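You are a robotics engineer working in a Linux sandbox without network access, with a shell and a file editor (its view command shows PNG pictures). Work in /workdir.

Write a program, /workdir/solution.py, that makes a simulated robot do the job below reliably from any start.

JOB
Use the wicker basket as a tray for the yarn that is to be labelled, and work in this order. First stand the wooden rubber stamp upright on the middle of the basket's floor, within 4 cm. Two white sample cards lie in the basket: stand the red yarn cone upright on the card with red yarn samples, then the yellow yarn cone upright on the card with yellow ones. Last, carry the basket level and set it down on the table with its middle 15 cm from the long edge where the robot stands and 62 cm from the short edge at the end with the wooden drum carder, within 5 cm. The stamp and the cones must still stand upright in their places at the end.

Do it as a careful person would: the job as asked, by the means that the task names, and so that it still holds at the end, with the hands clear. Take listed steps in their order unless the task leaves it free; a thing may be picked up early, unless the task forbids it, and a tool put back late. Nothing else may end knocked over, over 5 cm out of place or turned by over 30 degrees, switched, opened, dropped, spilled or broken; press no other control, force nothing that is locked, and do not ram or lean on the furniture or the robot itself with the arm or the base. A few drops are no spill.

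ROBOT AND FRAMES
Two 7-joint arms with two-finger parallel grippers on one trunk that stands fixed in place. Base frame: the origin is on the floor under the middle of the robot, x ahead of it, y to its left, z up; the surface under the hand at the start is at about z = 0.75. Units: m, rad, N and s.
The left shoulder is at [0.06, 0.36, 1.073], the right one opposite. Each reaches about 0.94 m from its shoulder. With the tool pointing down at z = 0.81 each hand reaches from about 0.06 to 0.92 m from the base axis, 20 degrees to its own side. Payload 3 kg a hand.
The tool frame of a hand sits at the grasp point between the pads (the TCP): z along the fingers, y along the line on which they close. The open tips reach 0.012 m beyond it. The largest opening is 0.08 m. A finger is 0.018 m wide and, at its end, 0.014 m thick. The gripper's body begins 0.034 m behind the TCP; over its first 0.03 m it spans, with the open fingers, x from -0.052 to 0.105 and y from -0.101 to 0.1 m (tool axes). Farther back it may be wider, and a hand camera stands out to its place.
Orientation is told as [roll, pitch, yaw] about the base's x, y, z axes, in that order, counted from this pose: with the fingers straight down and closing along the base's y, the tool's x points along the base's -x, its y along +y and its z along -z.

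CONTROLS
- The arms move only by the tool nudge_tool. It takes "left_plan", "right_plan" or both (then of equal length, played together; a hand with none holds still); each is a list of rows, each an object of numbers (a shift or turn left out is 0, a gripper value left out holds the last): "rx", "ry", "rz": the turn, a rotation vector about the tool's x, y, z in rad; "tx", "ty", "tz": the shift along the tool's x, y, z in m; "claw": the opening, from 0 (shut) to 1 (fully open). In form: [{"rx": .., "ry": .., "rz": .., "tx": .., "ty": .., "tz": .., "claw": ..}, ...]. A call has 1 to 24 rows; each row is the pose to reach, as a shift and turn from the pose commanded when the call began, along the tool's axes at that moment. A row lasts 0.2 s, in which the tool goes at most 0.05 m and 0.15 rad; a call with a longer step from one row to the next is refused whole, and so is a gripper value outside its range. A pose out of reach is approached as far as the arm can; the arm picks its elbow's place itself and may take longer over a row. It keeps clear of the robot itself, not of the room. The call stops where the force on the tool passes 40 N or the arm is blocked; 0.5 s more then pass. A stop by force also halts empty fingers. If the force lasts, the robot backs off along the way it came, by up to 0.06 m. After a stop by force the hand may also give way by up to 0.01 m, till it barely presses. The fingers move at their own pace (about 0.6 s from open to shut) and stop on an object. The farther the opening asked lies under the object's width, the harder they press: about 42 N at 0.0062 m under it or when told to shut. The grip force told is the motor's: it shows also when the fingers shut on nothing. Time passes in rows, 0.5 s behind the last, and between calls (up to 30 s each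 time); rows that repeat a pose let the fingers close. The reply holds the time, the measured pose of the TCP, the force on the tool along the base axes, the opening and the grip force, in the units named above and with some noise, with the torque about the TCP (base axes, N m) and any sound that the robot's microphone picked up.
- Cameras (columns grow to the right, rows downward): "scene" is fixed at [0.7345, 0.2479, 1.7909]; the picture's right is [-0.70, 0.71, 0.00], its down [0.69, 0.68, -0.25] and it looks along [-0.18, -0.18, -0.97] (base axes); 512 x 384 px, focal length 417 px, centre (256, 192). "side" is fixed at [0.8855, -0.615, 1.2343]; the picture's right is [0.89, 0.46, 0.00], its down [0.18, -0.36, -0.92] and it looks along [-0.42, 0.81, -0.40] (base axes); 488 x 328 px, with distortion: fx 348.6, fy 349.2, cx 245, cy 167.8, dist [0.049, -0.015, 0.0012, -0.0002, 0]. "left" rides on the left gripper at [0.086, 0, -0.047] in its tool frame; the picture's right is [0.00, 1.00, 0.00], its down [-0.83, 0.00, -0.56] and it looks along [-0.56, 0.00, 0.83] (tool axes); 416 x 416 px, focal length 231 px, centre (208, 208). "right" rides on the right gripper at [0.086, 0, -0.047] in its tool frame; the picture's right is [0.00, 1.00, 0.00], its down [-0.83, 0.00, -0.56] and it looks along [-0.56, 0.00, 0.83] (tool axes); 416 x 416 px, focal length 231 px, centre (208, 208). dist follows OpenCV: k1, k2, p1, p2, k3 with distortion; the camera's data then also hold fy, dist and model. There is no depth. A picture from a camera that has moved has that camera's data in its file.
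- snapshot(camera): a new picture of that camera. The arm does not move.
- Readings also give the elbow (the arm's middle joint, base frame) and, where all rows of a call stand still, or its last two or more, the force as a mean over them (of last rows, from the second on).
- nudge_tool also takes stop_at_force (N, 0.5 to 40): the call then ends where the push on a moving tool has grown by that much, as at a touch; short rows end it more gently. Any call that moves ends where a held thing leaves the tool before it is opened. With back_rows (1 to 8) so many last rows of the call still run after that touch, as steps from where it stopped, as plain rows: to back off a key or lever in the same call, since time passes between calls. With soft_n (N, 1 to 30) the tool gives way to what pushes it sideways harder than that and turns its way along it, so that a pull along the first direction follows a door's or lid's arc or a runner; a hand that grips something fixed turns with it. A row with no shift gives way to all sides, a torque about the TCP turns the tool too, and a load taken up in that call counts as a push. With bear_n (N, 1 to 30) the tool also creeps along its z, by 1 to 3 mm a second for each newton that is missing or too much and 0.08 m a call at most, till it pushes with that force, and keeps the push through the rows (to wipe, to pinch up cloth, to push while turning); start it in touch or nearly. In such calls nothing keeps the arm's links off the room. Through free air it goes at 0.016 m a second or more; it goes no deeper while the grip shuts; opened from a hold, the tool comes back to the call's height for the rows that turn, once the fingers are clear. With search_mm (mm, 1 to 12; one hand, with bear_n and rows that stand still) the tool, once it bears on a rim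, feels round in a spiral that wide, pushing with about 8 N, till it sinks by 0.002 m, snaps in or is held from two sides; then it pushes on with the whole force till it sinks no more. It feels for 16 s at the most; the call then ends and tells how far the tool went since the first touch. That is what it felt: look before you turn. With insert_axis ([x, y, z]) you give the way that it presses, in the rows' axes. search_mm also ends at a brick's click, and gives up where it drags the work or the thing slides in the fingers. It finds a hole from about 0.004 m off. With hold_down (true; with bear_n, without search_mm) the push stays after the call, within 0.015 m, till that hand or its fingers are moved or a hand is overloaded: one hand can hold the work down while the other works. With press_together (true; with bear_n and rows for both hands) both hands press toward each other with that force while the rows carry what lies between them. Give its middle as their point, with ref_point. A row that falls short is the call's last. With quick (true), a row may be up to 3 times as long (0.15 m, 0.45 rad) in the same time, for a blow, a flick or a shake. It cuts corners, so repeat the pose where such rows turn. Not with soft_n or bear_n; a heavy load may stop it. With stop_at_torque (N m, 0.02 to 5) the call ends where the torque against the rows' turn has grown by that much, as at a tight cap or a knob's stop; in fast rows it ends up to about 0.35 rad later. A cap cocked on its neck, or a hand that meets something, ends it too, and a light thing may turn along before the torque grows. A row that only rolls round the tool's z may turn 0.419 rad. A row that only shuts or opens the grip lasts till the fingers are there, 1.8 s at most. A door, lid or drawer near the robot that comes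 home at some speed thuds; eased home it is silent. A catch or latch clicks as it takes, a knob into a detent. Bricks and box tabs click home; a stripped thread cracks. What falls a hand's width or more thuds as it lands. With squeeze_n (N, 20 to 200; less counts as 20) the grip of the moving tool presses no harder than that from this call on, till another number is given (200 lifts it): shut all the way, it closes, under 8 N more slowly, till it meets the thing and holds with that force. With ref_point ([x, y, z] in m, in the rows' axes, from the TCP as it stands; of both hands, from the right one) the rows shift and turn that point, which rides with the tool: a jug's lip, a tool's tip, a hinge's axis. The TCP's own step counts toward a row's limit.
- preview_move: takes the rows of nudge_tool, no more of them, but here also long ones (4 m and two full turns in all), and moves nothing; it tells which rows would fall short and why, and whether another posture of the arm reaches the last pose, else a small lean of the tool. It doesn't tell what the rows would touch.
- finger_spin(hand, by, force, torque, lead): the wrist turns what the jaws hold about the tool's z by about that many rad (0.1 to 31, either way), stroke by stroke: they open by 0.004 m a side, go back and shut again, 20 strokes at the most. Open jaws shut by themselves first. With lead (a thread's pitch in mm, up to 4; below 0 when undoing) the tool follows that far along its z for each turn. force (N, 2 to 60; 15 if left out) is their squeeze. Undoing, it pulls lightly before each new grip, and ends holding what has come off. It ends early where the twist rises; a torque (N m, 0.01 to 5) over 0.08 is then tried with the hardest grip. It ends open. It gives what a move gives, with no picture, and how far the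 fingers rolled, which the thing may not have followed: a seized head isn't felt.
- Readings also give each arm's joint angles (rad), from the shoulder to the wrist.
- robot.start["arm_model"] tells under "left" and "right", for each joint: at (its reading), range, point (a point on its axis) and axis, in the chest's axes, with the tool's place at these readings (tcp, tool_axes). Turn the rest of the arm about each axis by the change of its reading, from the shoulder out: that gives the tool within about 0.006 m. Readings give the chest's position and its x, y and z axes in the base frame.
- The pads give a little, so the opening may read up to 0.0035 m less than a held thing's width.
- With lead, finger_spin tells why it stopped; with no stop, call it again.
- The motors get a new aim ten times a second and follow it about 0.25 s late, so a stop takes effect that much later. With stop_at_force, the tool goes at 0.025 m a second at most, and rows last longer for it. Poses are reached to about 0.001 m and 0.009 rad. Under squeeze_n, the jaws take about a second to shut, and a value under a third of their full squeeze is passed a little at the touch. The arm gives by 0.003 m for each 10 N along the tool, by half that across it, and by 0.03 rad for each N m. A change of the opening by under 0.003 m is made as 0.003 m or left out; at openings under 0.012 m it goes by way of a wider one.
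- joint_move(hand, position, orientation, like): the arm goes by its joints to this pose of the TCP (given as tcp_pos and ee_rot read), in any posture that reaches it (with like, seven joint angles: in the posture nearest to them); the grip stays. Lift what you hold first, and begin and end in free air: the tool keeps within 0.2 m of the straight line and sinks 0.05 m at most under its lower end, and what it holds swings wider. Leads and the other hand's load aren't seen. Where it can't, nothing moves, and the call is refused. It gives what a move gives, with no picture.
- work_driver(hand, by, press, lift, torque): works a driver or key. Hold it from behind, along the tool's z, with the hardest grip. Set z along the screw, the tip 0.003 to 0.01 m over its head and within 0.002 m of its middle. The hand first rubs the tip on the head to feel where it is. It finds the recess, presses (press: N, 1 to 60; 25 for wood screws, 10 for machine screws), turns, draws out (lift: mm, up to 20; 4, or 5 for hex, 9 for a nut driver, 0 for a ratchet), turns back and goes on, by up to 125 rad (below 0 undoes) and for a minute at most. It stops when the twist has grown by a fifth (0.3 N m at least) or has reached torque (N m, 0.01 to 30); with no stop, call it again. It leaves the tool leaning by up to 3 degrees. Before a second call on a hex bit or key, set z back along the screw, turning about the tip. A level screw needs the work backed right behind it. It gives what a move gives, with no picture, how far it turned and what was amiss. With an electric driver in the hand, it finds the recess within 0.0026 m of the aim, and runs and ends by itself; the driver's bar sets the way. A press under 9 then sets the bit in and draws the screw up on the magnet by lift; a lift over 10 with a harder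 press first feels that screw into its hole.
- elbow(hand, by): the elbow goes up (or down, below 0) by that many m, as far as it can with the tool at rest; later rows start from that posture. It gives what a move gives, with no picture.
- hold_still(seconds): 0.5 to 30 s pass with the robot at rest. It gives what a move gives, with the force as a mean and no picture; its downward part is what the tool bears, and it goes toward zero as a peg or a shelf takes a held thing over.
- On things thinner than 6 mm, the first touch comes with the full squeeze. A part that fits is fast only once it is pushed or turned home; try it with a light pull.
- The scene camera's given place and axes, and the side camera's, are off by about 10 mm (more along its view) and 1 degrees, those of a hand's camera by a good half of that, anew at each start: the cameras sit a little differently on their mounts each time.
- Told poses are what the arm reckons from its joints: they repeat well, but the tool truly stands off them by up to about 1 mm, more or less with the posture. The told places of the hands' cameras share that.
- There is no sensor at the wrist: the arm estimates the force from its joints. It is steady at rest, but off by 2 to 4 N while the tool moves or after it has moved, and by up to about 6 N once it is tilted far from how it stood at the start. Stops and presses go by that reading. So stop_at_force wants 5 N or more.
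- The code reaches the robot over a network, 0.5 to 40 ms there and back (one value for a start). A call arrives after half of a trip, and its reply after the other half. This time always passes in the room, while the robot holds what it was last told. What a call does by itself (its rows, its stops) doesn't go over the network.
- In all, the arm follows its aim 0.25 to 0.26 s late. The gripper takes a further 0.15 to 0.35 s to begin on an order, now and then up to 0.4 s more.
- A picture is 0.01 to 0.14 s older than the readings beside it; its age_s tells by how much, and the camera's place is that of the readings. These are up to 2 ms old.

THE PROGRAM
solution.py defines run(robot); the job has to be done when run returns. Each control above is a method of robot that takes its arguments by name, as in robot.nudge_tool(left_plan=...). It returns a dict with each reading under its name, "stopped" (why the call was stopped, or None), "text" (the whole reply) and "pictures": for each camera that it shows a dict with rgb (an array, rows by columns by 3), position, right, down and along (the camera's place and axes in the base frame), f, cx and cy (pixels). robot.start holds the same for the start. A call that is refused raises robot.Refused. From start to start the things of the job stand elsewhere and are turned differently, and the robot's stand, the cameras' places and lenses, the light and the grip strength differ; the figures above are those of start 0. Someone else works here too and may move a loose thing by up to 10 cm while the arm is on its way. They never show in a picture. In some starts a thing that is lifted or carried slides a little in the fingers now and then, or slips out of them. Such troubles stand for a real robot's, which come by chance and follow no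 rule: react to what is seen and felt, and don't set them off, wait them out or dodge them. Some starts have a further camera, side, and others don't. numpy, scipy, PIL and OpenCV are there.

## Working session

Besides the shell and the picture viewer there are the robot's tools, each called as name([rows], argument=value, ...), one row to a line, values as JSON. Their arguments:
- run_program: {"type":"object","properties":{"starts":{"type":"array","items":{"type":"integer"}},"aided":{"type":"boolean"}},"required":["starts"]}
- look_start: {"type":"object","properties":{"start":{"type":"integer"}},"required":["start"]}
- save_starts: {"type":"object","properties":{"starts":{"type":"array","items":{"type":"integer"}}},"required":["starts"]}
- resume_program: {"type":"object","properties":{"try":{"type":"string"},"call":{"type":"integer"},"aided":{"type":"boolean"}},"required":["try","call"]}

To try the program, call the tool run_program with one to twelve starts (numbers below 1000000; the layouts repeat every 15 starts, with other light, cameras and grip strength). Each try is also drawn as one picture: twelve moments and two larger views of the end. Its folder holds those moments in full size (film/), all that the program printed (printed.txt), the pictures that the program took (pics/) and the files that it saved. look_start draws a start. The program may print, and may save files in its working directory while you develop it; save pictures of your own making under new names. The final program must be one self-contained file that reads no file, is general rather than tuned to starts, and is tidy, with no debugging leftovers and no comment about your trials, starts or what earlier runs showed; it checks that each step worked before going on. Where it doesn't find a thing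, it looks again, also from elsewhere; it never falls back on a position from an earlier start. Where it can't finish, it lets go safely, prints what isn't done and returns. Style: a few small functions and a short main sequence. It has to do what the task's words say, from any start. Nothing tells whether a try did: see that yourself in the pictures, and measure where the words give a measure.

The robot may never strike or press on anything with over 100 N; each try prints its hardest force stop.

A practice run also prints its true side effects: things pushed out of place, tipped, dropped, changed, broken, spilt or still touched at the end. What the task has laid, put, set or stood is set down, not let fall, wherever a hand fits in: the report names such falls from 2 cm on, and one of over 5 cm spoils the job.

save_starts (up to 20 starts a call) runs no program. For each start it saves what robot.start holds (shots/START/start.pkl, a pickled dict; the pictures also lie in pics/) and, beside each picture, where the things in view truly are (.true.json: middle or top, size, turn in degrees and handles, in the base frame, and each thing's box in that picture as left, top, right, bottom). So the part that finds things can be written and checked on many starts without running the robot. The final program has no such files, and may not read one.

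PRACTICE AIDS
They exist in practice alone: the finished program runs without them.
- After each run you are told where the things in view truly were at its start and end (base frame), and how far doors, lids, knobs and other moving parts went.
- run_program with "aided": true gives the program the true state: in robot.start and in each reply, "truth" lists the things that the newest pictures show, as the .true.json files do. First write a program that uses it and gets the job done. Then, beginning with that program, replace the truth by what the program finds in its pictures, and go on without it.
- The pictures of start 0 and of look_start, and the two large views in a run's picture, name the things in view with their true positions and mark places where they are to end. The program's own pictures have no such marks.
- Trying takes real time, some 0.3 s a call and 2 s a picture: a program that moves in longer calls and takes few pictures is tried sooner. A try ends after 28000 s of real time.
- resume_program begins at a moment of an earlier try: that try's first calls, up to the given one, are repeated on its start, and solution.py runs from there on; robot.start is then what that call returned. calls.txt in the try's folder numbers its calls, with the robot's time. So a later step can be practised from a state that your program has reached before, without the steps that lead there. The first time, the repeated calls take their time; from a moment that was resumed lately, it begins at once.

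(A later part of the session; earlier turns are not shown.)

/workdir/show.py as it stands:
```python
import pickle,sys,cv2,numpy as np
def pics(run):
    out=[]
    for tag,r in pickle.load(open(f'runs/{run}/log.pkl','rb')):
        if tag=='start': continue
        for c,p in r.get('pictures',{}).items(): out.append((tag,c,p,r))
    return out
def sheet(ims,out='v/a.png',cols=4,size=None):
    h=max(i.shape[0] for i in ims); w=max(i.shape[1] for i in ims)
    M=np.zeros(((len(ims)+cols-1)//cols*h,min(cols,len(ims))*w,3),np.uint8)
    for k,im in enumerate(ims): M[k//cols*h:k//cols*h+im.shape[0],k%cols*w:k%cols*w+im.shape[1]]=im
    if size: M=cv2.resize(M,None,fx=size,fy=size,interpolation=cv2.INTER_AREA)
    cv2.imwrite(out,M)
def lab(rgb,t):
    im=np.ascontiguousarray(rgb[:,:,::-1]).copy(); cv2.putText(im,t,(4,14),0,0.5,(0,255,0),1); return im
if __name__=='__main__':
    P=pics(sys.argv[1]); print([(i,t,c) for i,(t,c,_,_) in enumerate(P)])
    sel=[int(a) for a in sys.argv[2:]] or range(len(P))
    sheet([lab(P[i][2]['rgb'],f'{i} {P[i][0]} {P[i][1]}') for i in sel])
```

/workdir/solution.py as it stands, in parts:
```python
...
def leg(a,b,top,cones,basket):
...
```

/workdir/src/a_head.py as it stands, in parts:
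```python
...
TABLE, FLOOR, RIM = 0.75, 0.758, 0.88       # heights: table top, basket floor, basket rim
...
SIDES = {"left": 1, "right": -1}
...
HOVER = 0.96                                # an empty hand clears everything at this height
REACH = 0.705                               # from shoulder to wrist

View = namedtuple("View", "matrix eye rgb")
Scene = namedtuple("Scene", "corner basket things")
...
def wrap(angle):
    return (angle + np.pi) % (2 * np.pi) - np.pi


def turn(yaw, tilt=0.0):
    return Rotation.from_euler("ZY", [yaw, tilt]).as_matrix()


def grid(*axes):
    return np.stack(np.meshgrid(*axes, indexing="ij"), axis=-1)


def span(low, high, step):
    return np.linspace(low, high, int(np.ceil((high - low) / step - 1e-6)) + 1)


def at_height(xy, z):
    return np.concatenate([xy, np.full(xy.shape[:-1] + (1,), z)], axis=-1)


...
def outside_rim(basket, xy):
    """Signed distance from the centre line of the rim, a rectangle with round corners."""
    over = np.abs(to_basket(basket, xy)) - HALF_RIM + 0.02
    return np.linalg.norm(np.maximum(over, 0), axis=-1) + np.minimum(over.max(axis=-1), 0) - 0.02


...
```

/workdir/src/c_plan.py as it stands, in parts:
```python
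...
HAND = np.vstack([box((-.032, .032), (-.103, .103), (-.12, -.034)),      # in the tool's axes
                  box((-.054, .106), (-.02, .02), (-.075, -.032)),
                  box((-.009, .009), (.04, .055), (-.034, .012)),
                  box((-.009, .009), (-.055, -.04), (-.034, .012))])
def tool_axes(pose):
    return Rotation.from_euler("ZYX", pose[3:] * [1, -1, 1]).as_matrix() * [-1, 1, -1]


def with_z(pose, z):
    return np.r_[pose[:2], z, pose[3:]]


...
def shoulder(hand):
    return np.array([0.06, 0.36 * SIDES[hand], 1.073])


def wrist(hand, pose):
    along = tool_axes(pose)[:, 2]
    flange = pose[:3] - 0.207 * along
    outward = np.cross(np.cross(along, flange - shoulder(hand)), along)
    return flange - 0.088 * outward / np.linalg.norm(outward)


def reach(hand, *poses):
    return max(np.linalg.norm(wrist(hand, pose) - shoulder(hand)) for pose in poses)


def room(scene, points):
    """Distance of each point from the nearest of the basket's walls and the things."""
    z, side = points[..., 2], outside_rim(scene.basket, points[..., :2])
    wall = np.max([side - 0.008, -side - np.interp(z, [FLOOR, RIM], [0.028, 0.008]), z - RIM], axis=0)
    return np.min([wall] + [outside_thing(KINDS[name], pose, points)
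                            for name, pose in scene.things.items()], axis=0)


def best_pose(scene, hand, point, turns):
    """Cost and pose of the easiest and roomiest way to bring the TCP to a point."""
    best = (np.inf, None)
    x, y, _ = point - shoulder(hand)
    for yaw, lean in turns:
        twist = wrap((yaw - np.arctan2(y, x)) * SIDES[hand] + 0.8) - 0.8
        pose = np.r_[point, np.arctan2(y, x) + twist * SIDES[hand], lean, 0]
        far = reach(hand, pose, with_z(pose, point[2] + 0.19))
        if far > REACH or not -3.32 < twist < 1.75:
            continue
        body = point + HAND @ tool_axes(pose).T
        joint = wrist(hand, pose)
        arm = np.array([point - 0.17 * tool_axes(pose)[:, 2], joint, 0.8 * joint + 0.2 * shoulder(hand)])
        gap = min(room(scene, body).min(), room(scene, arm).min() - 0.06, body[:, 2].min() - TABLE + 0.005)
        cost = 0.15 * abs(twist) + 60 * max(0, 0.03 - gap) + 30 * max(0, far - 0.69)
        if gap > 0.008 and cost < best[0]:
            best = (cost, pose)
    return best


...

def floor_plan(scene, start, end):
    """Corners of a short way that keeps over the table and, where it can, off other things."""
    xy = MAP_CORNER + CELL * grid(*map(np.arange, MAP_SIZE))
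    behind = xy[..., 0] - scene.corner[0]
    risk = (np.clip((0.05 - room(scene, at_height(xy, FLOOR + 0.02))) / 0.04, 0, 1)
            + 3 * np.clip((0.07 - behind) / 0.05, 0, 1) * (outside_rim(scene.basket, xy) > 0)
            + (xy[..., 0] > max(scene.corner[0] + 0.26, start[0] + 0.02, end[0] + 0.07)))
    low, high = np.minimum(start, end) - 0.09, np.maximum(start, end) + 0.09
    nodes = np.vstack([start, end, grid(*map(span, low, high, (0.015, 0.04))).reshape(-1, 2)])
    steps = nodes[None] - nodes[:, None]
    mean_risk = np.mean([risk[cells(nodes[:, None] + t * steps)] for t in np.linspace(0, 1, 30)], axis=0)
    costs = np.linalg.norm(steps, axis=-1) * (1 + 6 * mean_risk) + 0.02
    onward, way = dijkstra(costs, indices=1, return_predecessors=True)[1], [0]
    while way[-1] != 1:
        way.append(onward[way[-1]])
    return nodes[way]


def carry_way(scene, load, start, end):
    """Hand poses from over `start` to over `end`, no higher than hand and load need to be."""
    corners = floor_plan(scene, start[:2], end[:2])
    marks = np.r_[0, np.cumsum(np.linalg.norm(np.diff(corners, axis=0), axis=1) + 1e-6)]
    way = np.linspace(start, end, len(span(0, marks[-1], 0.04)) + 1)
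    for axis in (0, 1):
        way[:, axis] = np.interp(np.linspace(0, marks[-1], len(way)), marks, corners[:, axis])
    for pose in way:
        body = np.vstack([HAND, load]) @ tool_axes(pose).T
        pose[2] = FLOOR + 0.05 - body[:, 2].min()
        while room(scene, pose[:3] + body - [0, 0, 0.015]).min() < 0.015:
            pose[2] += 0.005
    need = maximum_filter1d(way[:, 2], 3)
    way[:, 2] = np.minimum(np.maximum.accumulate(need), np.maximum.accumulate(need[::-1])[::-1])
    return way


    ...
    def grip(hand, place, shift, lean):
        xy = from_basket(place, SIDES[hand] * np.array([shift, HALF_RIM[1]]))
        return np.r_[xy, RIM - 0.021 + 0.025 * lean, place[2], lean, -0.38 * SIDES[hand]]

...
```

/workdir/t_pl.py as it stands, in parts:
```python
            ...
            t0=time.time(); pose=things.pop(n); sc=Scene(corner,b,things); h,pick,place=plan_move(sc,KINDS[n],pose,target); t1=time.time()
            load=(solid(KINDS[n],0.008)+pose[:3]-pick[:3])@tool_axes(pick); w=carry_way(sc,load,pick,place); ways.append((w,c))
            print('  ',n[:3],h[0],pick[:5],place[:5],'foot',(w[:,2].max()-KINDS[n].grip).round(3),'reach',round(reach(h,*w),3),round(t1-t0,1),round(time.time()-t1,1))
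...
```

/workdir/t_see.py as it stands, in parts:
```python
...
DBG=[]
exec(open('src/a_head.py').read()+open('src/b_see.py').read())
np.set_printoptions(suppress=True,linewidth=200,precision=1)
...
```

View /workdir/v/a.png

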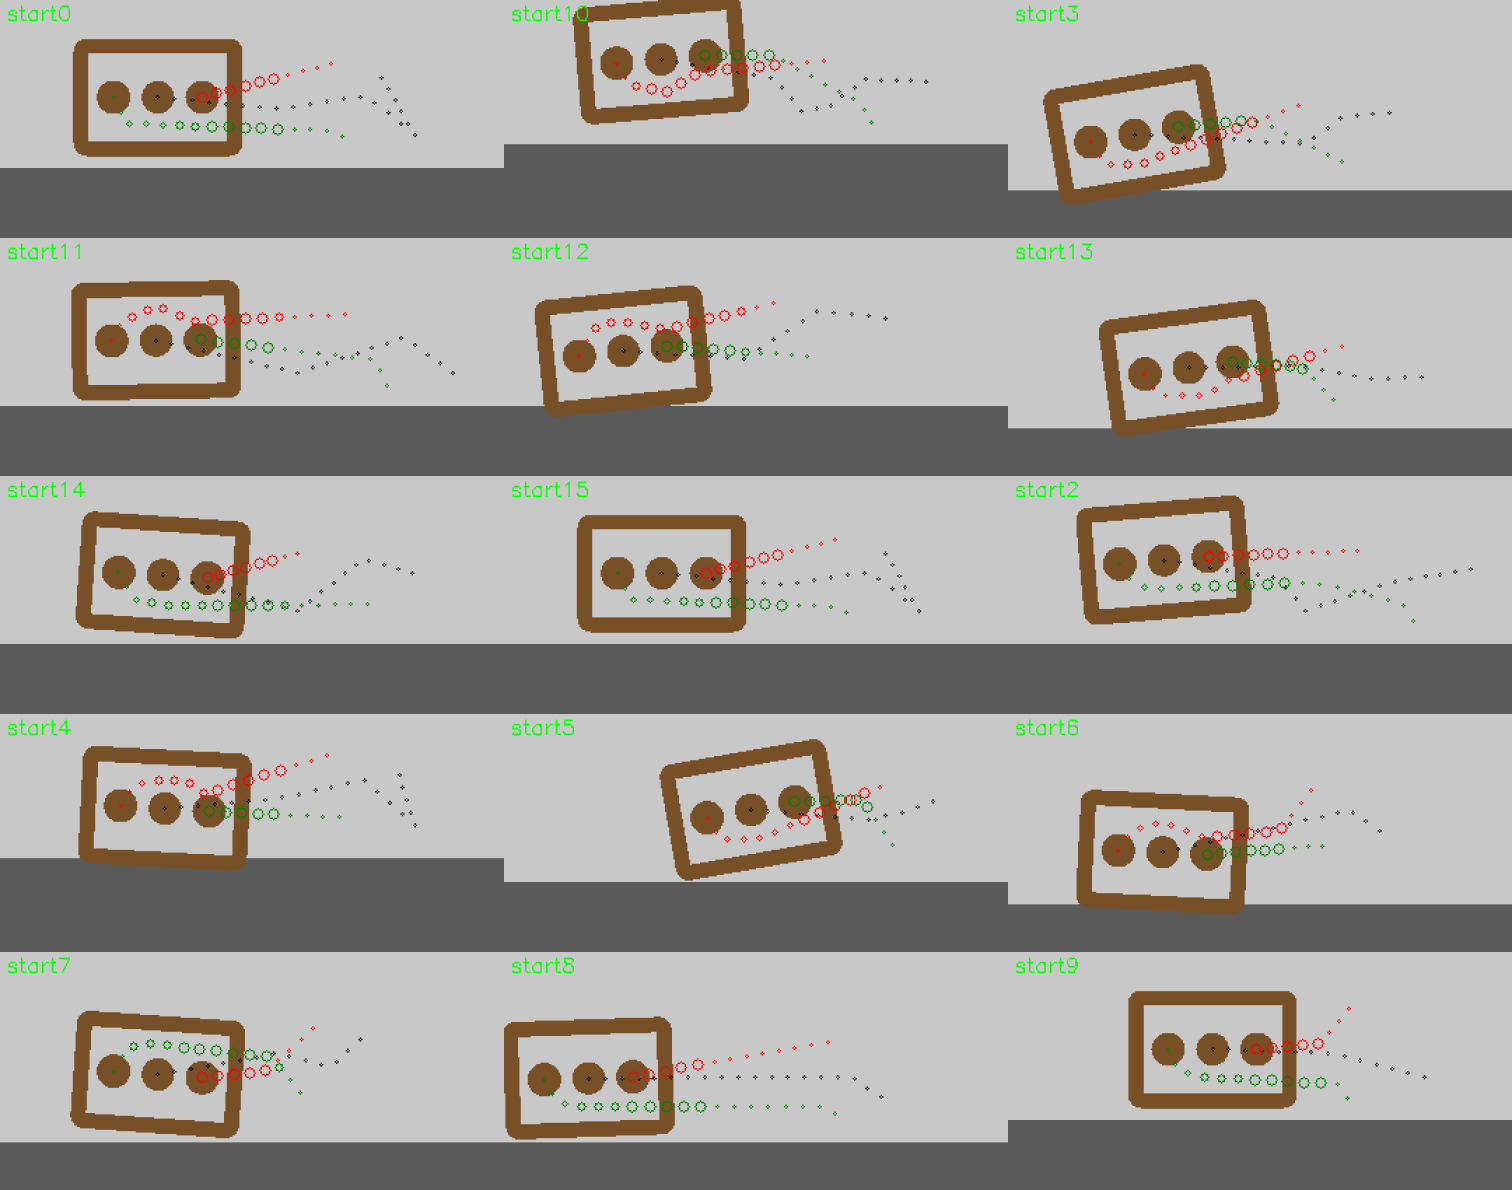

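```bash
cd /workdir && python3 - <<'E'
s=open('src/c_plan.py').read()
a=s.index("def best_pose"); b=s.index("def floor_plan")
s=s[:a]+'''def rated_pose(scene, hand, point, yaw, lean):
    """The hand's pose with a cost for its strain and tightness; infinite where it won't do."""
    radial = np.arctan2(*(point - shoulder(hand))[1::-1])
    twist = wrap((yaw - radial) * SIDES[hand] + 0.8) - 0.8
    pose = np.r_[point, radial + twist * SIDES[hand], lean, 0]
    far = reach(hand, pose, with_z(pose, point[2] + 0.19))
    if far > REACH or not -3.32 < twist < 1.75:
        return np.inf, pose
    body, joint = point + HAND @ tool_axes(pose).T, wrist(hand, pose)
    arm = np.array([point - 0.17 * tool_axes(pose)[:, 2], joint, 0.8 * joint + 0.2 * shoulder(hand)])
    gap = min(room(scene, body).min(), room(scene, arm).min() - 0.06, body[:, 2].min() - TABLE + 0.005)
    cost = 0.1 * abs(twist) + 0.75 * abs(lean) + 40 * max(0, 0.025 - gap) + 30 * max(0, far - 0.69)
    return (cost if gap > 0.008 else np.inf), pose


def grips(scene, kind, pose):
    """All rated grips on a thing, by hand and by the lean that they have once it is upright."""
    point, (yaw, tilt) = pose[:3] + kind.grip * turn(*pose[3:])[:, 2], pose[3:]
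    found = {}
    for hand, lean in product(SIDES, np.radians(range(-70, 71, 10))):
        turns = ([(yaw, lean - tilt), (yaw + np.pi, lean + tilt)] if tilt else
                 [(any_yaw, lean) for any_yaw in np.radians(range(0, 360, 10))])
        rated = [rated_pose(scene, hand, point, *t) for t in turns if abs(t[1]) < 1.25]
        found[hand, lean] = [grip for grip in rated if grip[0] < np.inf]
    return found


def best_leg(picks, places):
    """Cost, hand, pick and place of the cheapest move that stays within reach on the way."""
    legs = [(cost_a + cost_b + 0.12 * abs(a[3] - b[3]), key[0], a, b)
            for key in picks for (cost_a, a), (cost_b, b) in product(picks[key], places[key])]
    for cost, hand, a, b in sorted(legs, key=lambda leg: leg[0]):
        if reach(hand, *np.linspace(a, b, 7) + [0, 0, 0.16, 0, 0, 0]) < REACH:
            return cost, hand, a, b
    return (np.inf,)


def plan_move(scene, kind, pose, target):
    """Hand, pick and place: to the target, or else to a free spot on the table on the way."""
    picks, places = grips(scene, kind, pose), grips(scene, kind, np.r_[target, FLOOR, 0, 0])
    legs = [(np.inf,) if pose[4] else best_leg(picks, places)]
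    spots = grid(scene.corner[0] + span(0.07, 0.19, 0.06), span(-0.3, 0.15, 0.05)).reshape(-1, 2)
    free = (room(scene, at_height(spots, TABLE + 0.02)) > 0.06) & (outside_rim(scene.basket, spots) > 0)
    for xy in spots[free] if legs[0][0] > RELAY_COST + 0.5 else []:
        stops = grips(scene, kind, np.r_[xy, TABLE, 0, 0])
        cost, *leg = best_leg(picks, stops)
        legs.append((cost + best_leg(stops, places)[0] + RELAY_COST, *leg))
    return min(legs, key=lambda leg: leg[0])[1:]


'''+s[b:]
open('src/c_plan.py','w').write(s)
s=open('src/a_head.py').read()
s=s.replace("from shoulder to wrist\n","from shoulder to wrist\nRELAY_COST = 1.0                            # of setting a thing down on the way\n")
open('src/a_head.py','w').write(s)
E
cat > src/z_dev.py <<'E'


import pickle, sys, time
DBG=[]
_run=run
def _traced(name):
    f=globals()[name]
    def g(*a,**k):
        t=time.process_time(); r=f(*a,**k)
        if name in('survey',): show=(r.basket,r.things)
        elif name=='carry_way': show=(len(r),r[:,2].max())
        else: show=r
        print('>>',name,[x for x in a if isinstance(x,str)],show,' '.join(str(d).replace('np.float64','').replace('np.float32','') for d in DBG),'cpu %.1f'%(time.process_time()-t)); DBG.clear(); return r
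    globals()[name]=g
for _n in('survey','look_for_corner','look_for_cards','plan_move','pick_up','move_thing','carry_basket','carry_way','rim_grips','mount_offset'): _traced(_n)
class _Spy:
    def __init__(s,robot): s.r=robot; s.start=robot.start; s.Refused=robot.Refused; s.log=[('start',robot.start)]; s.n=0
    def snapshot(s,camera):
        r=s.r.snapshot(camera=camera); s.log.append(('snap',r)); s.n+=1; return r
    def nudge_tool(s,**k):
        r=s.r.nudge_tool(**k); s.log.append(('move',r)); s.n+=1
        hs=[h for h in SIDES if h+'_plan' in k]
        if k[hs[0]+'_plan'][0].get('claw')!=1 or r['stopped']:
            print('   #%d %.1f rows %d'%(s.n,r['clock'],len(k[hs[0]+'_plan'])),{a:b for a,b in k.items() if 'plan' not in a} or '',[(h[0],r[h+'_tcp_pos'],r[h+'_contact_force'],r[h+'_opening']) for h in hs],(r['stopped'] or '')[:110],r.get('heard') or '')
        return r
    def __getattr__(s,n): return getattr(s.r,n)
def run(robot):
    spy=_Spy(robot); out=sys.stdout; sys.stdout=open('out.txt','w',buffering=1); np.set_printoptions(suppress=True,linewidth=250,precision=3)
    try: _run(spy)
    finally:
        sys.stdout=out; L=open('out.txt').read().splitlines(); print(L[-1],'| slips',sum('left the tool' in l for l in L),'| moves',sum('>> move_thing' in l for l in L),'carries',sum('>> carry_basket' in l for l in L))
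        pickle.dump(spy.log,open('log.pkl','wb'))
E
cat > build.py <<'E'
import glob,sys
s=''.join(open(f).read() for f in sorted(glob.glob('src/[a-d]_*.py')))
if 'dev' in sys.argv: s+=open('src/z_dev.py').read()
else: s=''.join(l for l in s.splitlines(True) if 'DBG' not in l)
open('solution.py','w').write(s); compile(s,'solution.py','exec'); print(len(s.splitlines()),'lines')
E
python3 build.py dev; python3 t_pl.py | grep -v cache | cut -c1-130; df -h /workdir | tail -1; du -sh runs
```

```text
693 lines
   sta r [ 0.73 -0.18  0.8   0.52  0.  ] [ 0.61 -0.25  0.8   0.52  0.  ] foot 0.813 reach 0.608 7.1 0.1
   sta l [ 0.61 -0.25  0.8  -3.32 -0.35] [ 0.69  0.3   0.81 -3.14 -0.35] foot 0.913 reach 0.682 0.7 0.3
   red l [ 0.76 -0.07  0.87 -0.7   0.35] [ 0.69  0.2   0.88 -0.87  0.35] foot 0.913 reach 0.671 0.7 0.1
   yel l [ 0.61 -0.1   0.87 -0.87  0.  ] [ 0.69  0.4   0.88 -0.87  0.  ] foot 0.913 reach 0.626 0.8 0.2
   sta r [ 0.72 -0.27  0.8  -0.35  0.  ] [ 0.66  0.    0.8  -0.87  0.  ] foot 0.863 reach 0.617 5.3 0.1
   sta l [ 0.66  0.    0.8  -1.05 -0.17] [ 0.77  0.3   0.81 -0.52 -0.17] foot 0.913 reach 0.686 0.7 0.1
   red l [ 0.77 -0.05  0.87  0.    0.35] [0.76 0.4  0.88 1.05 0.35] foot 0.913 reach 0.671 0.6 0.1
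   yel l [ 0.64 -0.15  0.87 -0.87  0.17] [ 0.78  0.21  0.88 -0.87  0.17] foot 0.913 reach 0.675 0.6 0.2
   sta l [ 0.66 -0.18  0.8  -3.67 -0.17] [ 0.61  0.37  0.81 -2.44 -0.17] foot 0.913 reach 0.682 7.0 0.2
   red l [ 0.67  0.02  0.87 -0.7   0.  ] [ 0.59  0.46  0.88 -0.7   0.  ] foot 0.913 reach 0.618 0.7 0.2
   yel l [ 0.55 -0.08  0.87 -0.7   0.  ] [ 0.63  0.27  0.88 -0.7   0.  ] foot 0.913 reach 0.572 0.8 0.1
   sta r [ 0.61 -0.33  0.8   0.87  0.  ] [0.61 0.   0.8  0.87 0.  ] foot 0.853 reach 0.569 5.8 0.1
   sta l [ 0.61  0.    0.8  -0.87  0.  ] [ 0.68  0.3   0.81 -0.7   0.  ] foot 0.913 reach 0.57 0.7 0.1
   red l [ 0.73 -0.1   0.87 -0.17  0.35] [0.68 0.4  0.88 1.05 0.35] foot 0.913 reach 0.671 0.6 0.2
   yel l [ 0.58 -0.19  0.87 -0.87  0.  ] [ 0.68  0.21  0.88 -0.87  0.  ] foot 0.913 reach 0.689 0.8 0.2
   sta r [ 0.73 -0.18  0.8   0.52  0.  ] [ 0.61 -0.15  0.8   0.52  0.  ] foot 0.808 reach 0.603 6.1 0.1
   sta l [ 0.61 -0.15  0.8   0.87  0.  ] [0.66 0.38 0.81 0.87 0.  ] foot 0.913 reach 0.699 0.8 0.2
   red l [ 0.76  0.06  0.87 -0.35  0.  ] [ 0.65  0.48  0.88 -0.87  0.  ] foot 0.913 reach 0.675 0.6 0.2
   yel l [ 0.65 -0.01  0.87 -0.87  0.  ] [ 0.67  0.29  0.88 -0.87  0.  ] foot 0.913 reach 0.609 0.7 0.1
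   sta l [ 0.6  -0.25  0.8  -3.14 -0.35] [ 0.62  0.25  0.81 -2.97 -0.35] foot 0.913 reach 0.684 0.7 0.2
   red l [ 0.67 -0.08  0.87 -0.7   0.  ] [ 0.61  0.34  0.88 -0.7   0.  ] foot 0.913 reach 0.662 0.7 0.1
   yel l [ 0.55 -0.06  0.87 -0.7   0.  ] [ 0.63  0.16  0.88 -0.7   0.  ] foot 0.913 reach 0.597 0.9 0.1
   sta r [ 0.69 -0.24  0.8   1.57  0.  ] [0.61 0.   0.8  0.87 0.  ] foot 0.853 reach 0.603 4.9 0.1
   sta l [0.61 0.   0.8  0.87 0.  ] [0.69 0.29 0.81 0.7  0.  ] foot 0.913 reach 0.57 0.7 0.1
   red l [ 0.73  0.    0.87 -0.7   0.  ] [ 0.68  0.19  0.88 -1.05  0.  ] foot 0.913 reach 0.678 0.7 0.1
   yel l [ 0.62 -0.15  0.87 -1.05  0.  ] [ 0.69  0.38  0.88 -1.05  0.  ] foot 0.913 reach 0.675 0.7 0.2
   sta r [ 0.73 -0.18  0.8   0.52  0.  ] [ 0.61 -0.25  0.8   0.52  0.  ] foot 0.813 reach 0.608 5.4 0.1
   sta l [ 0.61 -0.25  0.8  -3.32 -0.35] [ 0.69  0.3   0.81 -3.14 -0.35] foot 0.913 reach 0.682 0.7 0.2
   red l [ 0.76 -0.07  0.87 -0.7   0.35] [ 0.69  0.2   0.88 -0.87  0.35] foot 0.913 reach 0.671 0.6 0.1
   yel l [ 0.61 -0.1   0.87 -0.87  0.  ] [ 0.69  0.4   0.88 -0.87  0.  ] foot 0.913 reach 0.626 0.8 0.2
   sta r [ 0.7  -0.35  0.8   0.17  0.  ] [ 0.61 -0.05  0.8   0.17  0.  ] foot 0.853 reach 0.551 4.9 0.1
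   sta l [ 0.61 -0.05  0.8  -0.52 -0.17] [ 0.72  0.3   0.81 -0.52 -0.17] foot 0.913 reach 0.645 0.7 0.2
   red l [ 0.74 -0.11  0.87 -0.7   0.35] [ 0.73  0.21  0.88 -0.87  0.35] foot 0.913 reach 0.673 0.7 0.1
   yel l [ 0.59 -0.23  0.87 -0.87  0.17] [0.71 0.4  0.88 1.05 0.17] foot 0.913 reach 0.679 0.7 0.4
   sta r [ 0.77 -0.22  0.8   0.17  0.  ] [ 0.66 -0.25  0.8   0.17  0.  ] foot 0.808 reach 0.635 4.5 0.1
   sta l [ 0.66 -0.25  0.8  -3.49 -0.52] [ 0.7   0.28  0.81 -0.17 -0.52] foot 0.913 reach 0.731 4.3 0.2
   red l [ 0.81 -0.06  0.87 -0.35  0.52] [0.7  0.38 0.88 0.87 0.52] foot 0.913 reach 0.681 4.7 0.2
   yel l [ 0.68 -0.09  0.87 -1.05  0.17] [ 0.69  0.19  0.88 -1.05  0.17] foot 0.913 reach 0.645 0.7 0.1
   sta r [ 0.71 -0.28  0.8   1.92 -0.17] [ 0.69  0.11  0.81  2.79 -0.17] foot 0.913 reach 0.681 0.7 0.1
   red r [ 0.74 -0.17  0.87  0.87  0.35] [0.68 0.2  0.88 1.05 0.35] foot 0.913 reach 0.684 0.6 0.1
   yel r [ 0.62 -0.19  0.87  1.05  0.  ] [0.71 0.01 0.88 1.05 0.  ] foot 0.913 reach 0.684 0.7 0.1
   sta l [ 0.65 -0.16  0.8  -0.52  0.  ] [0.6  0.31 0.81 0.7  0.  ] foot 0.913 reach 0.696 0.9 0.2
   red l [ 0.73 -0.01  0.87 -0.35  0.17] [0.61 0.4  0.88 0.87 0.17] foot 0.913 reach 0.65 0.9 0.2
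   yel l [ 0.62 -0.04  0.87 -1.05  0.  ] [ 0.6   0.21  0.88 -1.05  0.  ] foot 0.913 reach 0.598 0.8 0.1
   sta r [ 0.71 -0.13  0.8   0.7   0.  ] [ 0.56 -0.15  0.8   0.7   0.  ] foot 0.808 reach 0.601 6.5 0.1
   sta l [ 0.56 -0.15  0.8   0.7   0.  ] [0.64 0.3  0.81 0.7  0.  ] foot 0.913 reach 0.656 0.8 0.2
   red l [ 0.73 -0.03  0.87 -1.05  0.17] [ 0.63  0.2   0.88 -1.05  0.17] foot 0.913 reach 0.664 0.7 0.1
   yel l [ 0.6  -0.01  0.87 -1.05  0.  ] [ 0.64  0.4   0.88 -1.05  0.  ] foot 0.913 reach 0.616 0.7 0.1
   sta l [ 0.59 -0.17  0.8  -0.52  0.  ] [ 0.63  0.46  0.81 -0.7   0.  ] foot 0.913 reach 0.661 0.7 0.2
   red l [ 0.71 -0.06  0.87 -0.87  0.17] [ 0.63  0.36  0.88 -0.87  0.17] foot 0.913 reach 0.648 0.7 0.1
   yel l [ 0.55 -0.07  0.87 -0.87  0.  ] [ 0.62  0.55  0.88 -0.87  0.  ] foot 0.913 reach 0.568 0.8 0.3
   sta l [ 0.63 -0.25  0.8  -3.49 -0.35] [ 0.69  0.2   0.81 -3.14 -0.35] foot 0.913 reach 0.692 5.2 0.2
   red r [ 0.78 -0.09  0.87  0.52  0.17] [0.69 0.1  0.88 0.52 0.17] foot 0.913 reach 0.678 0.9 0.1
   yel l [ 0.59 -0.09  0.87 -0.87  0.  ] [ 0.69  0.29  0.88 -0.87  0.  ] foot 0.913 reach 0.617 1.0 0.2
/dev/vda        252G  3.1G   79G   4% /
729M	runs
```

```bash
cd /workdir && python3 - <<'E'
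s=open('src/c_plan.py').read()
a=s.index("def carry_way"); b=s.index("    for pose in way:")
s=s[:a]+'''def along(corners, start, end):
    """Evenly spaced poses from `start` to `end` by way of these corners."""
    marks = np.r_[0, np.cumsum(np.linalg.norm(np.diff(corners, axis=0), axis=1) + 1e-6)]
    steps = np.linspace(0, marks[-1], int(marks[-1] / 0.04) + 3)
    way = np.linspace(start, end, len(steps))
    way[:, :2] = np.transpose([np.interp(steps, marks, column) for column in corners.T])
    return way


def carry_way(scene, hand, load, start, end):
    """Hand poses from over `start` to over `end`, no higher than hand and load need to be."""
    way = along(floor_plan(scene, start[:2], end[:2]), start, end)
    if reach(hand, *way + [0, 0, 0.16, 0, 0, 0]) > REACH:
        way = along(np.array([start[:2], end[:2]]), start, end)
'''+s[b:]
open('src/c_plan.py','w').write(s)
for f in('src/d_act.py','t_pl.py'):
    s=open(f).read(); s=s.replace("carry_way(scene, load","carry_way(scene, hand, load").replace("carry_way(sc,load","carry_way(sc,h,load"); open(f,'w').write(s)
E
python3 build.py dev
```

```text
700 lines
```

run_program(starts=[0,4,10], aided=true)

```text
start 0: the program ran to its end; ended at 234 s after 199 calls; force stops 0; side effects: none; picture: runs/010_start0/film.png
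truly, at the start (base frame, m): rubber stamp middle [0.732, -0.18, 0.789], turned 39.0 degrees; wicker basket middle [0.69, 0.3, 0.815], turned -90.0 degrees; red yarn cone middle [0.762, -0.071, 0.825], turned -86.0 degrees; red yarn sample card middle [0.69, 0.205, 0.759], turned 180.0 degrees; yellow yarn cone middle [0.606, -0.095, 0.825], turned 97.0 degrees; yellow yarn sample card middle [0.69, 0.395, 0.759], turned 180.0 degrees; pine table front strip top [0.67, 0.15, 0.75], turned -90.0 degrees
truly, at the end (base frame, m): rubber stamp middle [0.687, -0.185, 0.797], turned 51.0 degrees; wicker basket middle [0.68, -0.183, 0.815], turned -90.0 degrees; red yarn cone middle [0.681, -0.272, 0.833], turned -106.0 degrees; red yarn sample card middle [0.68, -0.274, 0.759], turned -179.0 degrees; yellow yarn cone middle [0.681, -0.084, 0.833], turned 96.0 degrees; yellow yarn sample card middle [0.68, -0.086, 0.759], turned 180.0 degrees; pine table front strip top [0.67, 0.15, 0.75], turned -90.0 degrees; wide shed stick middle [0.845, -0.235, 0.754], turned -90.0 degrees
truly, parts that move: warp beam turns from 0 (shut) to -14 (open) degrees: -0 at the start, -0 to -0 on the way, -0 at the end; warp beam wing nut turns from 0 (shut) to 180 (open) degrees: 0 at the start, 0 to 0 on the way, 0 at the end; row counter count key slides from 0 (shut) to 2 (open) mm: -0 at the start, -0 to -0 on the way, -0 at the end; row counter reset key slides from 0 (shut) to 2 (open) mm: -0 at the start, -0 to -0 on the way, -0 at the end
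Done: the loaded basket stands in its place. | slips 0 | moves 4 carries 1

start 4: the program ran to its end; ended at 234 s after 197 calls; force stops 0; side effects: none; picture: runs/010_start4/film.png
truly, at the start (base frame, m): rubber stamp middle [0.769, -0.217, 0.789], turned -97.0 degrees; wicker basket middle [0.696, 0.285, 0.815], turned 87.0 degrees; red yarn cone middle [0.809, -0.061, 0.825], turned 110.0 degrees; red yarn sample card middle [0.702, 0.38, 0.759], turned -3.0 degrees; yellow yarn cone middle [0.677, -0.089, 0.825], turned 20.0 degrees; yellow yarn sample card middle [0.69, 0.19, 0.759], turned -3.0 degrees; pine table front strip top [0.72, 0.1, 0.75], turned -90.0 degrees
truly, at the end (base frame, m): rubber stamp middle [0.737, -0.234, 0.797], turned 98.0 degrees; wicker basket middle [0.74, -0.233, 0.815], turned 90.0 degrees; red yarn cone middle [0.739, -0.14, 0.833], turned -176.0 degrees; red yarn sample card middle [0.74, -0.137, 0.759], turned 1.0 degrees; yellow yarn cone middle [0.74, -0.325, 0.833], turned 25.0 degrees; yellow yarn sample card middle [0.741, -0.325, 0.759], turned 1.0 degrees; pine table front strip top [0.72, 0.1, 0.75], turned -90.0 degrees
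truly, parts that move: warp beam turns from 0 (shut) to -14 (open) degrees: -0 at the start, -0 to -0 on the way, -0 at the end; warp beam wing nut turns from 0 (shut) to 180 (open) degrees: 0 at the start, 0 to 0 on the way, 0 at the end; row counter count key slides from 0 (shut) to 2 (open) mm: -0 at the start, -0 to -0 on the way, -0 at the end; row counter reset key slides from 0 (shut) to 2 (open) mm: -0 at the start, -0 to -0 on the way, -0 at the end
Done: the loaded basket stands in its place. | slips 0 | moves 4 carries 1

start 10: the program ran to its end; ended at 222 s after 195 calls; force stops 0; side effects: none; picture: runs/010_start10/film.png
truly, at the start (base frame, m): rubber stamp middle [0.724, -0.265, 0.789], turned 103.0 degrees; wicker basket middle [0.771, 0.302, 0.815], turned 95.0 degrees; red yarn cone middle [0.767, -0.046, 0.825], turned -49.0 degrees; red yarn sample card middle [0.763, 0.397, 0.759], turned 5.0 degrees; yellow yarn cone middle [0.635, -0.15, 0.825], turned 20.0 degrees; yellow yarn sample card middle [0.779, 0.207, 0.759], turned 5.0 degrees; pine table front strip top [0.72, 0.1, 0.75], turned -90.0 degrees; wide shed stick middle [0.895, -0.285, 0.754], turned -90.0 degrees
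truly, at the end (base frame, m): rubber stamp middle [0.724, -0.218, 0.797], turned 135.0 degrees; wicker basket middle [0.732, -0.216, 0.815], turned 90.0 degrees; red yarn cone middle [0.733, -0.12, 0.833], turned 17.0 degrees; red yarn sample card middle [0.732, -0.12, 0.759], turned 1.0 degrees; yellow yarn cone middle [0.73, -0.314, 0.833], turned 13.0 degrees; yellow yarn sample card middle [0.731, -0.312, 0.759], turned 0.0 degrees; pine table front strip top [0.72, 0.1, 0.75], turned -90.0 degrees
truly, parts that move: warp beam turns from 0 (shut) to -14 (open) degrees: -0 at the start, -0 to -0 on the way, -0 at the end; warp beam wing nut turns from 0 (shut) to 180 (open) degrees: 0 at the start, 0 to 0 on the way, 0 at the end; row counter count key slides from 0 (shut) to 2 (open) mm: -0 at the start, -0 to -0 on the way, -0 at the end; row counter reset key slides from 0 (shut) to 2 (open) mm: -0 at the start, -0 to -0 on the way, -0 at the end
Done: the loaded basket stands in its place. | slips 0 | moves 4 carries 1
```

```bash
cd /workdir && cut -c1-330 runs/010_start10/out.txt; cat > film.py <<'E'
import sys,cv2
im=cv2.imread(f'runs/{sys.argv[1]}/film.png'); s=min(1,1400/im.shape[1]); cv2.imwrite('v/a.png',cv2.resize(im,None,fx=s,fy=s,interpolation=cv2.INTER_AREA))
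E
python3 film.py 010_start10
```

```text
>> look_for_corner [] [ 0.581 -0.839] ('corner', (0.32), (0.36)) cpu 0.0
   #3 4.8 rows 1  [('l', [0.4682, 0.2559, 1.1325], [0.8, 0.9, -2.1], 0.0799), ('r', [0.5501, -0.6498, 1.1503], [0.3, -0.1, 1.2], 0.0799)]  
>> mount_offset [] [0.    0.002 0.001]  cpu 0.0
>> mount_offset [] [-0.005  0.002 -0.006]  cpu 0.0
>> survey [] (array([0.771, 0.303, 0.074]), {'stamp': array([ 0.727, -0.268,  0.75 ,  0.   ,  0.   ]), 'red cone': array([ 0.77 , -0.043,  0.75 ,  0.   ,  0.   ]), 'yellow cone': array([ 0.634, -0.151,  0.75 ,  0.   ,  0.   ])}) ('basket', (0.72)) ('cone', (0.61)) ('cone', (0.5)) ('knob', (0.69)) ('hue', (0.29), (0.61)) cpu 2.2
>> look_for_cards [] {'red cone': array([0.001, 0.094]), 'yellow cone': array([ 0.002, -0.095])} ('cards', array([0.28, 0.69, 0.99, 0.96], dtype=float32)) cpu 0.0
>> plan_move [] ('right', array([ 0.727, -0.268,  0.798,  0.   ,  0.   ,  0.   ]), array([0.651, 0.   , 0.798, 0.524, 0.   , 0.   ]))  cpu 5.8
   #21 24.9 rows 11  [('l', [0.4495, 0.5798, 1.1499], [1.1, -0.2, -1.7], 0.0799)]  
   #32 31.7 rows 1  [('r', [0.7278, -0.2637, 0.9722], [0.1, -0.7, 0.9], 0.0799)]  
   #33 39.2 rows 4 {'stop_at_force': 10} [('r', [0.727, -0.2636, 0.7981], [-0.7, -0.3, 0.8], 0.0799)]  
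   #34 40.5 rows 1 {'squeeze_n': 40} [('r', [0.7269, -0.2637, 0.798], [-0.6, -0.5, 0.7], 0.0184)]  
>> pick_up ['right'] [ 0.728 -0.264  0.75   0.     0.   ] ('knob', (0.73)) cpu 1.1
>> carry_way ['right'] (9, np.float64(0.9010758083189476))  cpu 0.1
   #35 44.5 rows 13  [('r', [0.65, -0.0006, 0.8318], [0.1, 0.1, 0.2], 0.0148)]  
   #36 46.9 rows 2 {'stop_at_force': 6} [('r', [0.651, -0.0012, 0.7941], [1.2, 0.3, 1.8], 0.0148)] stopped in row 2 (right hand): the force on the tool changed by as much as was asked; the commanded pose now l 
   #37 48.4 rows 1  [('r', [0.6511, -0.0003, 0.794], [1.1, 0.1, 1.4], 0.0637)]  
   #38 50.2 rows 6  [('r', [0.6517, -0.0004, 0.9726], [-1.1, 0.2, 1.0], 0.0637)]  
>> move_thing ['stamp'] False  cpu 7.0
   #39 50.9 rows 1  [('l', [0.4498, 0.5799, 1.1499], [-0.8, 0.5, -1.4], 0.0799), ('r', [0.6516, -0.0001, 0.9721], [-1.0, 0.1, 0.9], 0.0637)]  
>> survey [] (array([0.77 , 0.302, 0.077]), {'stamp': array([ 0.66 , -0.016,  0.75 ,  0.   ,  0.   ]), 'red cone': array([ 0.773, -0.041,  0.75 ,  0.   ,  0.   ]), 'yellow cone': array([ 0.635, -0.151,  0.75 ,  0.   ,  0.   ])}) ('basket', (0.77)) ('cone', (0.62)) ('cone', (0.5)) ('knob', (0.79)) ('hue', (0.29), (0.6)) cpu 2.6
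>> plan_move [] ('left', array([ 0.66 , -0.016,  0.798, -0.873,  0.   ,  0.   ]), array([ 0.77 ,  0.302,  0.806, -0.698,  0.   ,  0.   ]))  cpu 0.7
   #55 66.4 rows 10  [('r', [0.4513, -0.5769, 1.151], [-0.8, -0.4, 1.2], 0.0796)]  
   #66 75.2 rows 1  [('l', [0.656, -0.0247, 0.9709], [-0.7, 1.4, -2.0], 0.0799)]  
   #67 82.7 rows 4 {'stop_at_force': 10} [('l', [0.6557, -0.0244, 0.7985], [-1.9, -0.7, -0.1], 0.0799)]  
   #68 84.0 rows 1 {'squeeze_n': 40} [('l', [0.6558, -0.0243, 0.7985], [-1.8, -0.6, -0.2], 0.0176)]  
>> pick_up ['left'] [ 0.656 -0.024  0.75   0.     0.   ] ('knob', (0.8)) cpu 1.6
>> carry_way ['left'] (11, np.float64(0.9615823614888861))  cpu 0.2
   #69 88.0 rows 16  [('l', [0.77, 0.3024, 0.8413], [-2.6, 0.0, -1.1], 0.0176)]  
   #70 90.5 rows 2 {'stop_at_force': 6} [('l', [0.7718, 0.3029, 0.8032], [0.1, 1.0, -0.9], 0.0148)] stopped in row 2 (left hand): the force on the tool changed by as much as was asked; the commanded pose now li 
   #71 92.0 rows 1  [('l', [0.7705, 0.3023, 0.8032], [0.3, -0.5, -1.2], 0.0644)]  
   #72 93.7 rows 6  [('l', [0.7699, 0.3018, 0.9723], [-0.6, 0.1, -1.4], 0.0644)]  
>> move_thing ['stamp'] True  cpu 2.5
   #73 95.2 rows 1  [('l', [0.7703, 0.3018, 0.9722], [-0.9, 0.5, -2.6], 0.0644), ('r', [0.4508, -0.5782, 1.1509], [0.5, -0.5, 1.8], 0.0796)]  
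>> survey [] (array([0.771, 0.302, 0.084]), {'stamp': array([0.762, 0.295, 0.758, 0.   , 0.   ]), 'red cone': array([ 0.772, -0.041,  0.75 ,  0.   ,  0.   ]), 'yellow cone': array([ 0.634, -0.151,  0.75 ,  0.   ,  0.   ])}) ('basket', (0.71)) ('cone', (0.55)) ('cone', (0.51)) ('knob', (0.53)) ('hue', (0.29), (0.61)) cpu 2.6
>> plan_move [] ('left', array([ 0.772, -0.041,  0.872, -0.175,  0.349,  0.   ]), array([0.764, 0.395, 0.88 , 1.047, 0.349, 0.   ]))  cpu 0.8
   #89 109.3 rows 10  [('r', [0.4526, -0.5794, 1.1503], [0.7, 0.2, 0.1], 0.0796)]  
   #100 118.2 rows 1  [('l', [0.7681, -0.0451, 0.974], [-1.6, 1.3, -1.6], 0.0799)]  
   #101 122.8 rows 3 {'stop_at_force': 10} [('l', [0.7673, -0.0462, 0.8725], [-1.9, 1.6, -1.4], 0.0799)]  
   #102 124.8 rows 1 {'squeeze_n': 40} [('l', [0.7672, -0.0463, 0.872], [-1.5, 2.1, -1.9], 0.041)]  
>> pick_up ['left'] [ 0.768 -0.046  0.75   0.     0.   ] ('cone', (0.62)) cpu 1.6
>> carry_way ['left'] (15, np.float64(1.0350247948148041))  cpu 0.1
   #103 129.5 rows 20  [('l', [0.7636, 0.3955, 0.9142], [-1.6, 0.4, -2.4], 0.041)]  
   #104 131.8 rows 2 {'stop_at_force': 6} [('l', [0.7642, 0.396, 0.8806], [-1.5, 1.9, 0.4], 0.041)] stopped in row 2 (left hand): the force on the tool changed by as much as was asked; the commanded pose now li 
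   #105 133.1 rows 1  [('l', [0.7633, 0.396, 0.8801], [-1.6, 0.4, -0.3], 0.0641)]  
   #106 134.4 rows 4  [('l', [0.7632, 0.3952, 0.9752], [-0.2, 1.5, -2.6], 0.0641)]  
>> move_thing ['red cone'] True  cpu 2.5
   #107 135.1 rows 1  [('l', [0.7632, 0.3954, 0.975], [-0.5, 1.3, -2.5], 0.0641), ('r', [0.4526, -0.5795, 1.1501], [0.3, -0.5, -0.4], 0.0796)]  
>> survey [] (array([0.769, 0.301, 0.073]), {'stamp': array([0.763, 0.294, 0.758, 0.   , 0.   ]), 'red cone': array([0.762, 0.397, 0.758, 0.   , 0.   ]), 'yellow cone': array([ 0.634, -0.152,  0.75 ,  0.   ,  0.   ])}) ('basket', (0.77)) ('cone', (0.6)) ('cone', (0.44)) ('knob', (0.54)) ('hue', (0.29), (0.73)) cpu 2.1
>> plan_move [] ('left', array([ 0.634, -0.152,  0.872, -0.873,  0.175,  0.   ]), array([ 0.778,  0.206,  0.88 , -0.873,  0.175,  0.   ]))  cpu 0.7
   #123 149.0 rows 10  [('r', [0.4502, -0.5789, 1.1501], [0.9, -0.5, 0.4], 0.0796)]  
   #134 158.4 rows 1  [('l', [0.6348, -0.1488, 0.9718], [-0.9, -0.2, -1.0], 0.0799)]  
   #135 162.8 rows 3 {'stop_at_force': 10} [('l', [0.634, -0.1492, 0.8724], [-1.6, -0.1, -1.8], 0.0799)]  
   #136 164.6 rows 1 {'squeeze_n': 40} [('l', [0.6344, -0.1493, 0.8723], [-0.6, 0.0, -1.7], 0.045)]  
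>> pick_up ['left'] [ 0.634 -0.149  0.75   0.     0.   ] ('cone', (0.64)) cpu 1.2
>> carry_way ['left'] (12, np.float64(1.035426583189888))  cpu 0.3
   #137 168.9 rows 18  [('l', [0.777, 0.2068, 0.9152], [-1.4, -1.1, -3.2], 0.0443)]  
   #138 171.2 rows 2 {'stop_at_force': 6} [('l', [0.7783, 0.2057, 0.8839], [-1.7, 0.4, -3.6], 0.0443)] stopped in row 2 (left hand): the force on the tool changed by as much as was asked; the commanded pose now li 
   #139 172.2 rows 1  [('l', [0.7784, 0.2057, 0.8841], [-2.0, 0.0, -2.2], 0.0644)]  
   #140 173.4 rows 3  [('l', [0.7781, 0.2051, 0.9725], [-1.1, 1.1, -1.0], 0.0644)]  
>> move_thing ['yellow cone'] True  cpu 2.1
   #141 174.8 rows 1  [('l', [0.7779, 0.2056, 0.9739], [-1.0, 0.1, -2.7], 0.0644), ('r', [0.4495, -0.5794, 1.1499], [0.5, 0.5, -0.2], 0.0796)]  
>> survey [] (array([0.77 , 0.302, 0.078]), {'stamp': array([0.764, 0.294, 0.758, 0.   , 0.   ]), 'red cone': array([0.761, 0.396, 0.758, 0.   , 0.   ]), 'yellow cone': array([0.777, 0.204, 0.758, 0.   , 0.   ])}) ('basket', (0.78)) ('cone', (0.47)) ('cone', (0.47)) ('knob', (0.52)) ('hue', (0.22), (0.76)) cpu 2.5
>> rim_grips [] {'left': array([ 0.796,  0.478,  0.861,  0.078,  0.1  , -0.38 ]), 'right': array([0.744, 0.127, 0.864, 0.078, 0.2  , 0.38 ])}  cpu 0.1
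>> rim_grips [] {'left': array([ 0.795,  0.481,  0.861,  0.091,  0.1  , -0.38 ]), 'right': array([0.747, 0.129, 0.864, 0.091, 0.2  , 0.38 ])} ('basket', (0.5)) cpu 0.1
   #172 197.7 rows 7  [('l', [0.7954, 0.4805, 0.9296], [-1.1, 0.1, -0.6], 0.04), ('r', [0.7467, 0.1291, 0.9301], [-1.1, -0.2, 1.3], 0.0396)]  
   #173 200.9 rows 2 {'stop_at_force': 10} [('l', [0.7952, 0.4806, 0.8618], [-3.0, 0.2, -1.3], 0.04), ('r', [0.7469, 0.129, 0.8643], [-0.4, -0.6, 0.8], 0.0396)]  
   #174 202.0 rows 1 {'squeeze_n': 200} [('l', [0.7947, 0.4815, 0.8611], [-4.3, 3.2, -0.1], 0.0126), ('r', [0.7477, 0.1276, 0.8637], [-0.9, -3.7, 1.4], 0.0126)]  
   #175 206.6 rows 20  [('l', [0.7702, 0.0559, 0.8888], [-0.4, 4.3, -5.3], 0.0137), ('r', [0.6967, -0.2958, 0.8837], [-0.3, -4.6, 1.1], 0.0104)]  
   #176 208.1 rows 5  [('l', [0.7701, -0.0447, 0.8879], [-1.4, 6.6, -6.5], 0.0137), ('r', [0.692, -0.3956, 0.8876], [-1.3, -6.8, 0.6], 0.0104)]  
   #177 209.7 rows 1 {'stop_at_force': 12} [('l', [0.7698, -0.0443, 0.8691], [-1.8, 1.4, -6.5], 0.013), ('r', [0.6943, -0.3957, 0.8784], [-1.0, -0.5, 1.0], 0.0104)] stopped in row 1 (right hand): the force on the tool changed by as much as was asked; the commanded pose now l 
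   #178 211.2 rows 1  [('l', [0.7699, -0.044, 0.8694], [-1.8, -1.0, -1.7], 0.0396), ('r', [0.6945, -0.3954, 0.8784], [-0.9, 0.9, 0.9], 0.0396)]  
   #179 212.7 rows 5  [('l', [0.7705, -0.0422, 0.9929], [-1.6, 0.5, -2.6], 0.0396), ('r', [0.6938, -0.3953, 0.9916], [-0.7, 0.4, 0.4], 0.0396)]  
>> carry_basket [] None  cpu 3.1
   #180 213.4 rows 1  [('l', [0.7704, -0.0423, 0.9932], [-1.4, 0.9, -2.3], 0.0396), ('r', [0.6938, -0.3952, 0.9919], [-0.9, 0.5, 0.7], 0.0396)]  
>> survey [] (array([ 0.734, -0.217, -0.01 ]), {'stamp': array([ 0.724, -0.221,  0.758,  0.   ,  0.   ]), 'red cone': array([ 0.733, -0.118,  0.758,  0.   ,  0.   ]), 'yellow cone': array([ 0.73 , -0.314,  0.758,  0.   ,  0.   ])}) ('basket', (0.61)) ('cone', (0.58)) ('cone', (0.52)) ('knob', (0.55)) ('hue', (0.2), (0.66)) cpu 3
Done: the loaded basket stands in its place.
```

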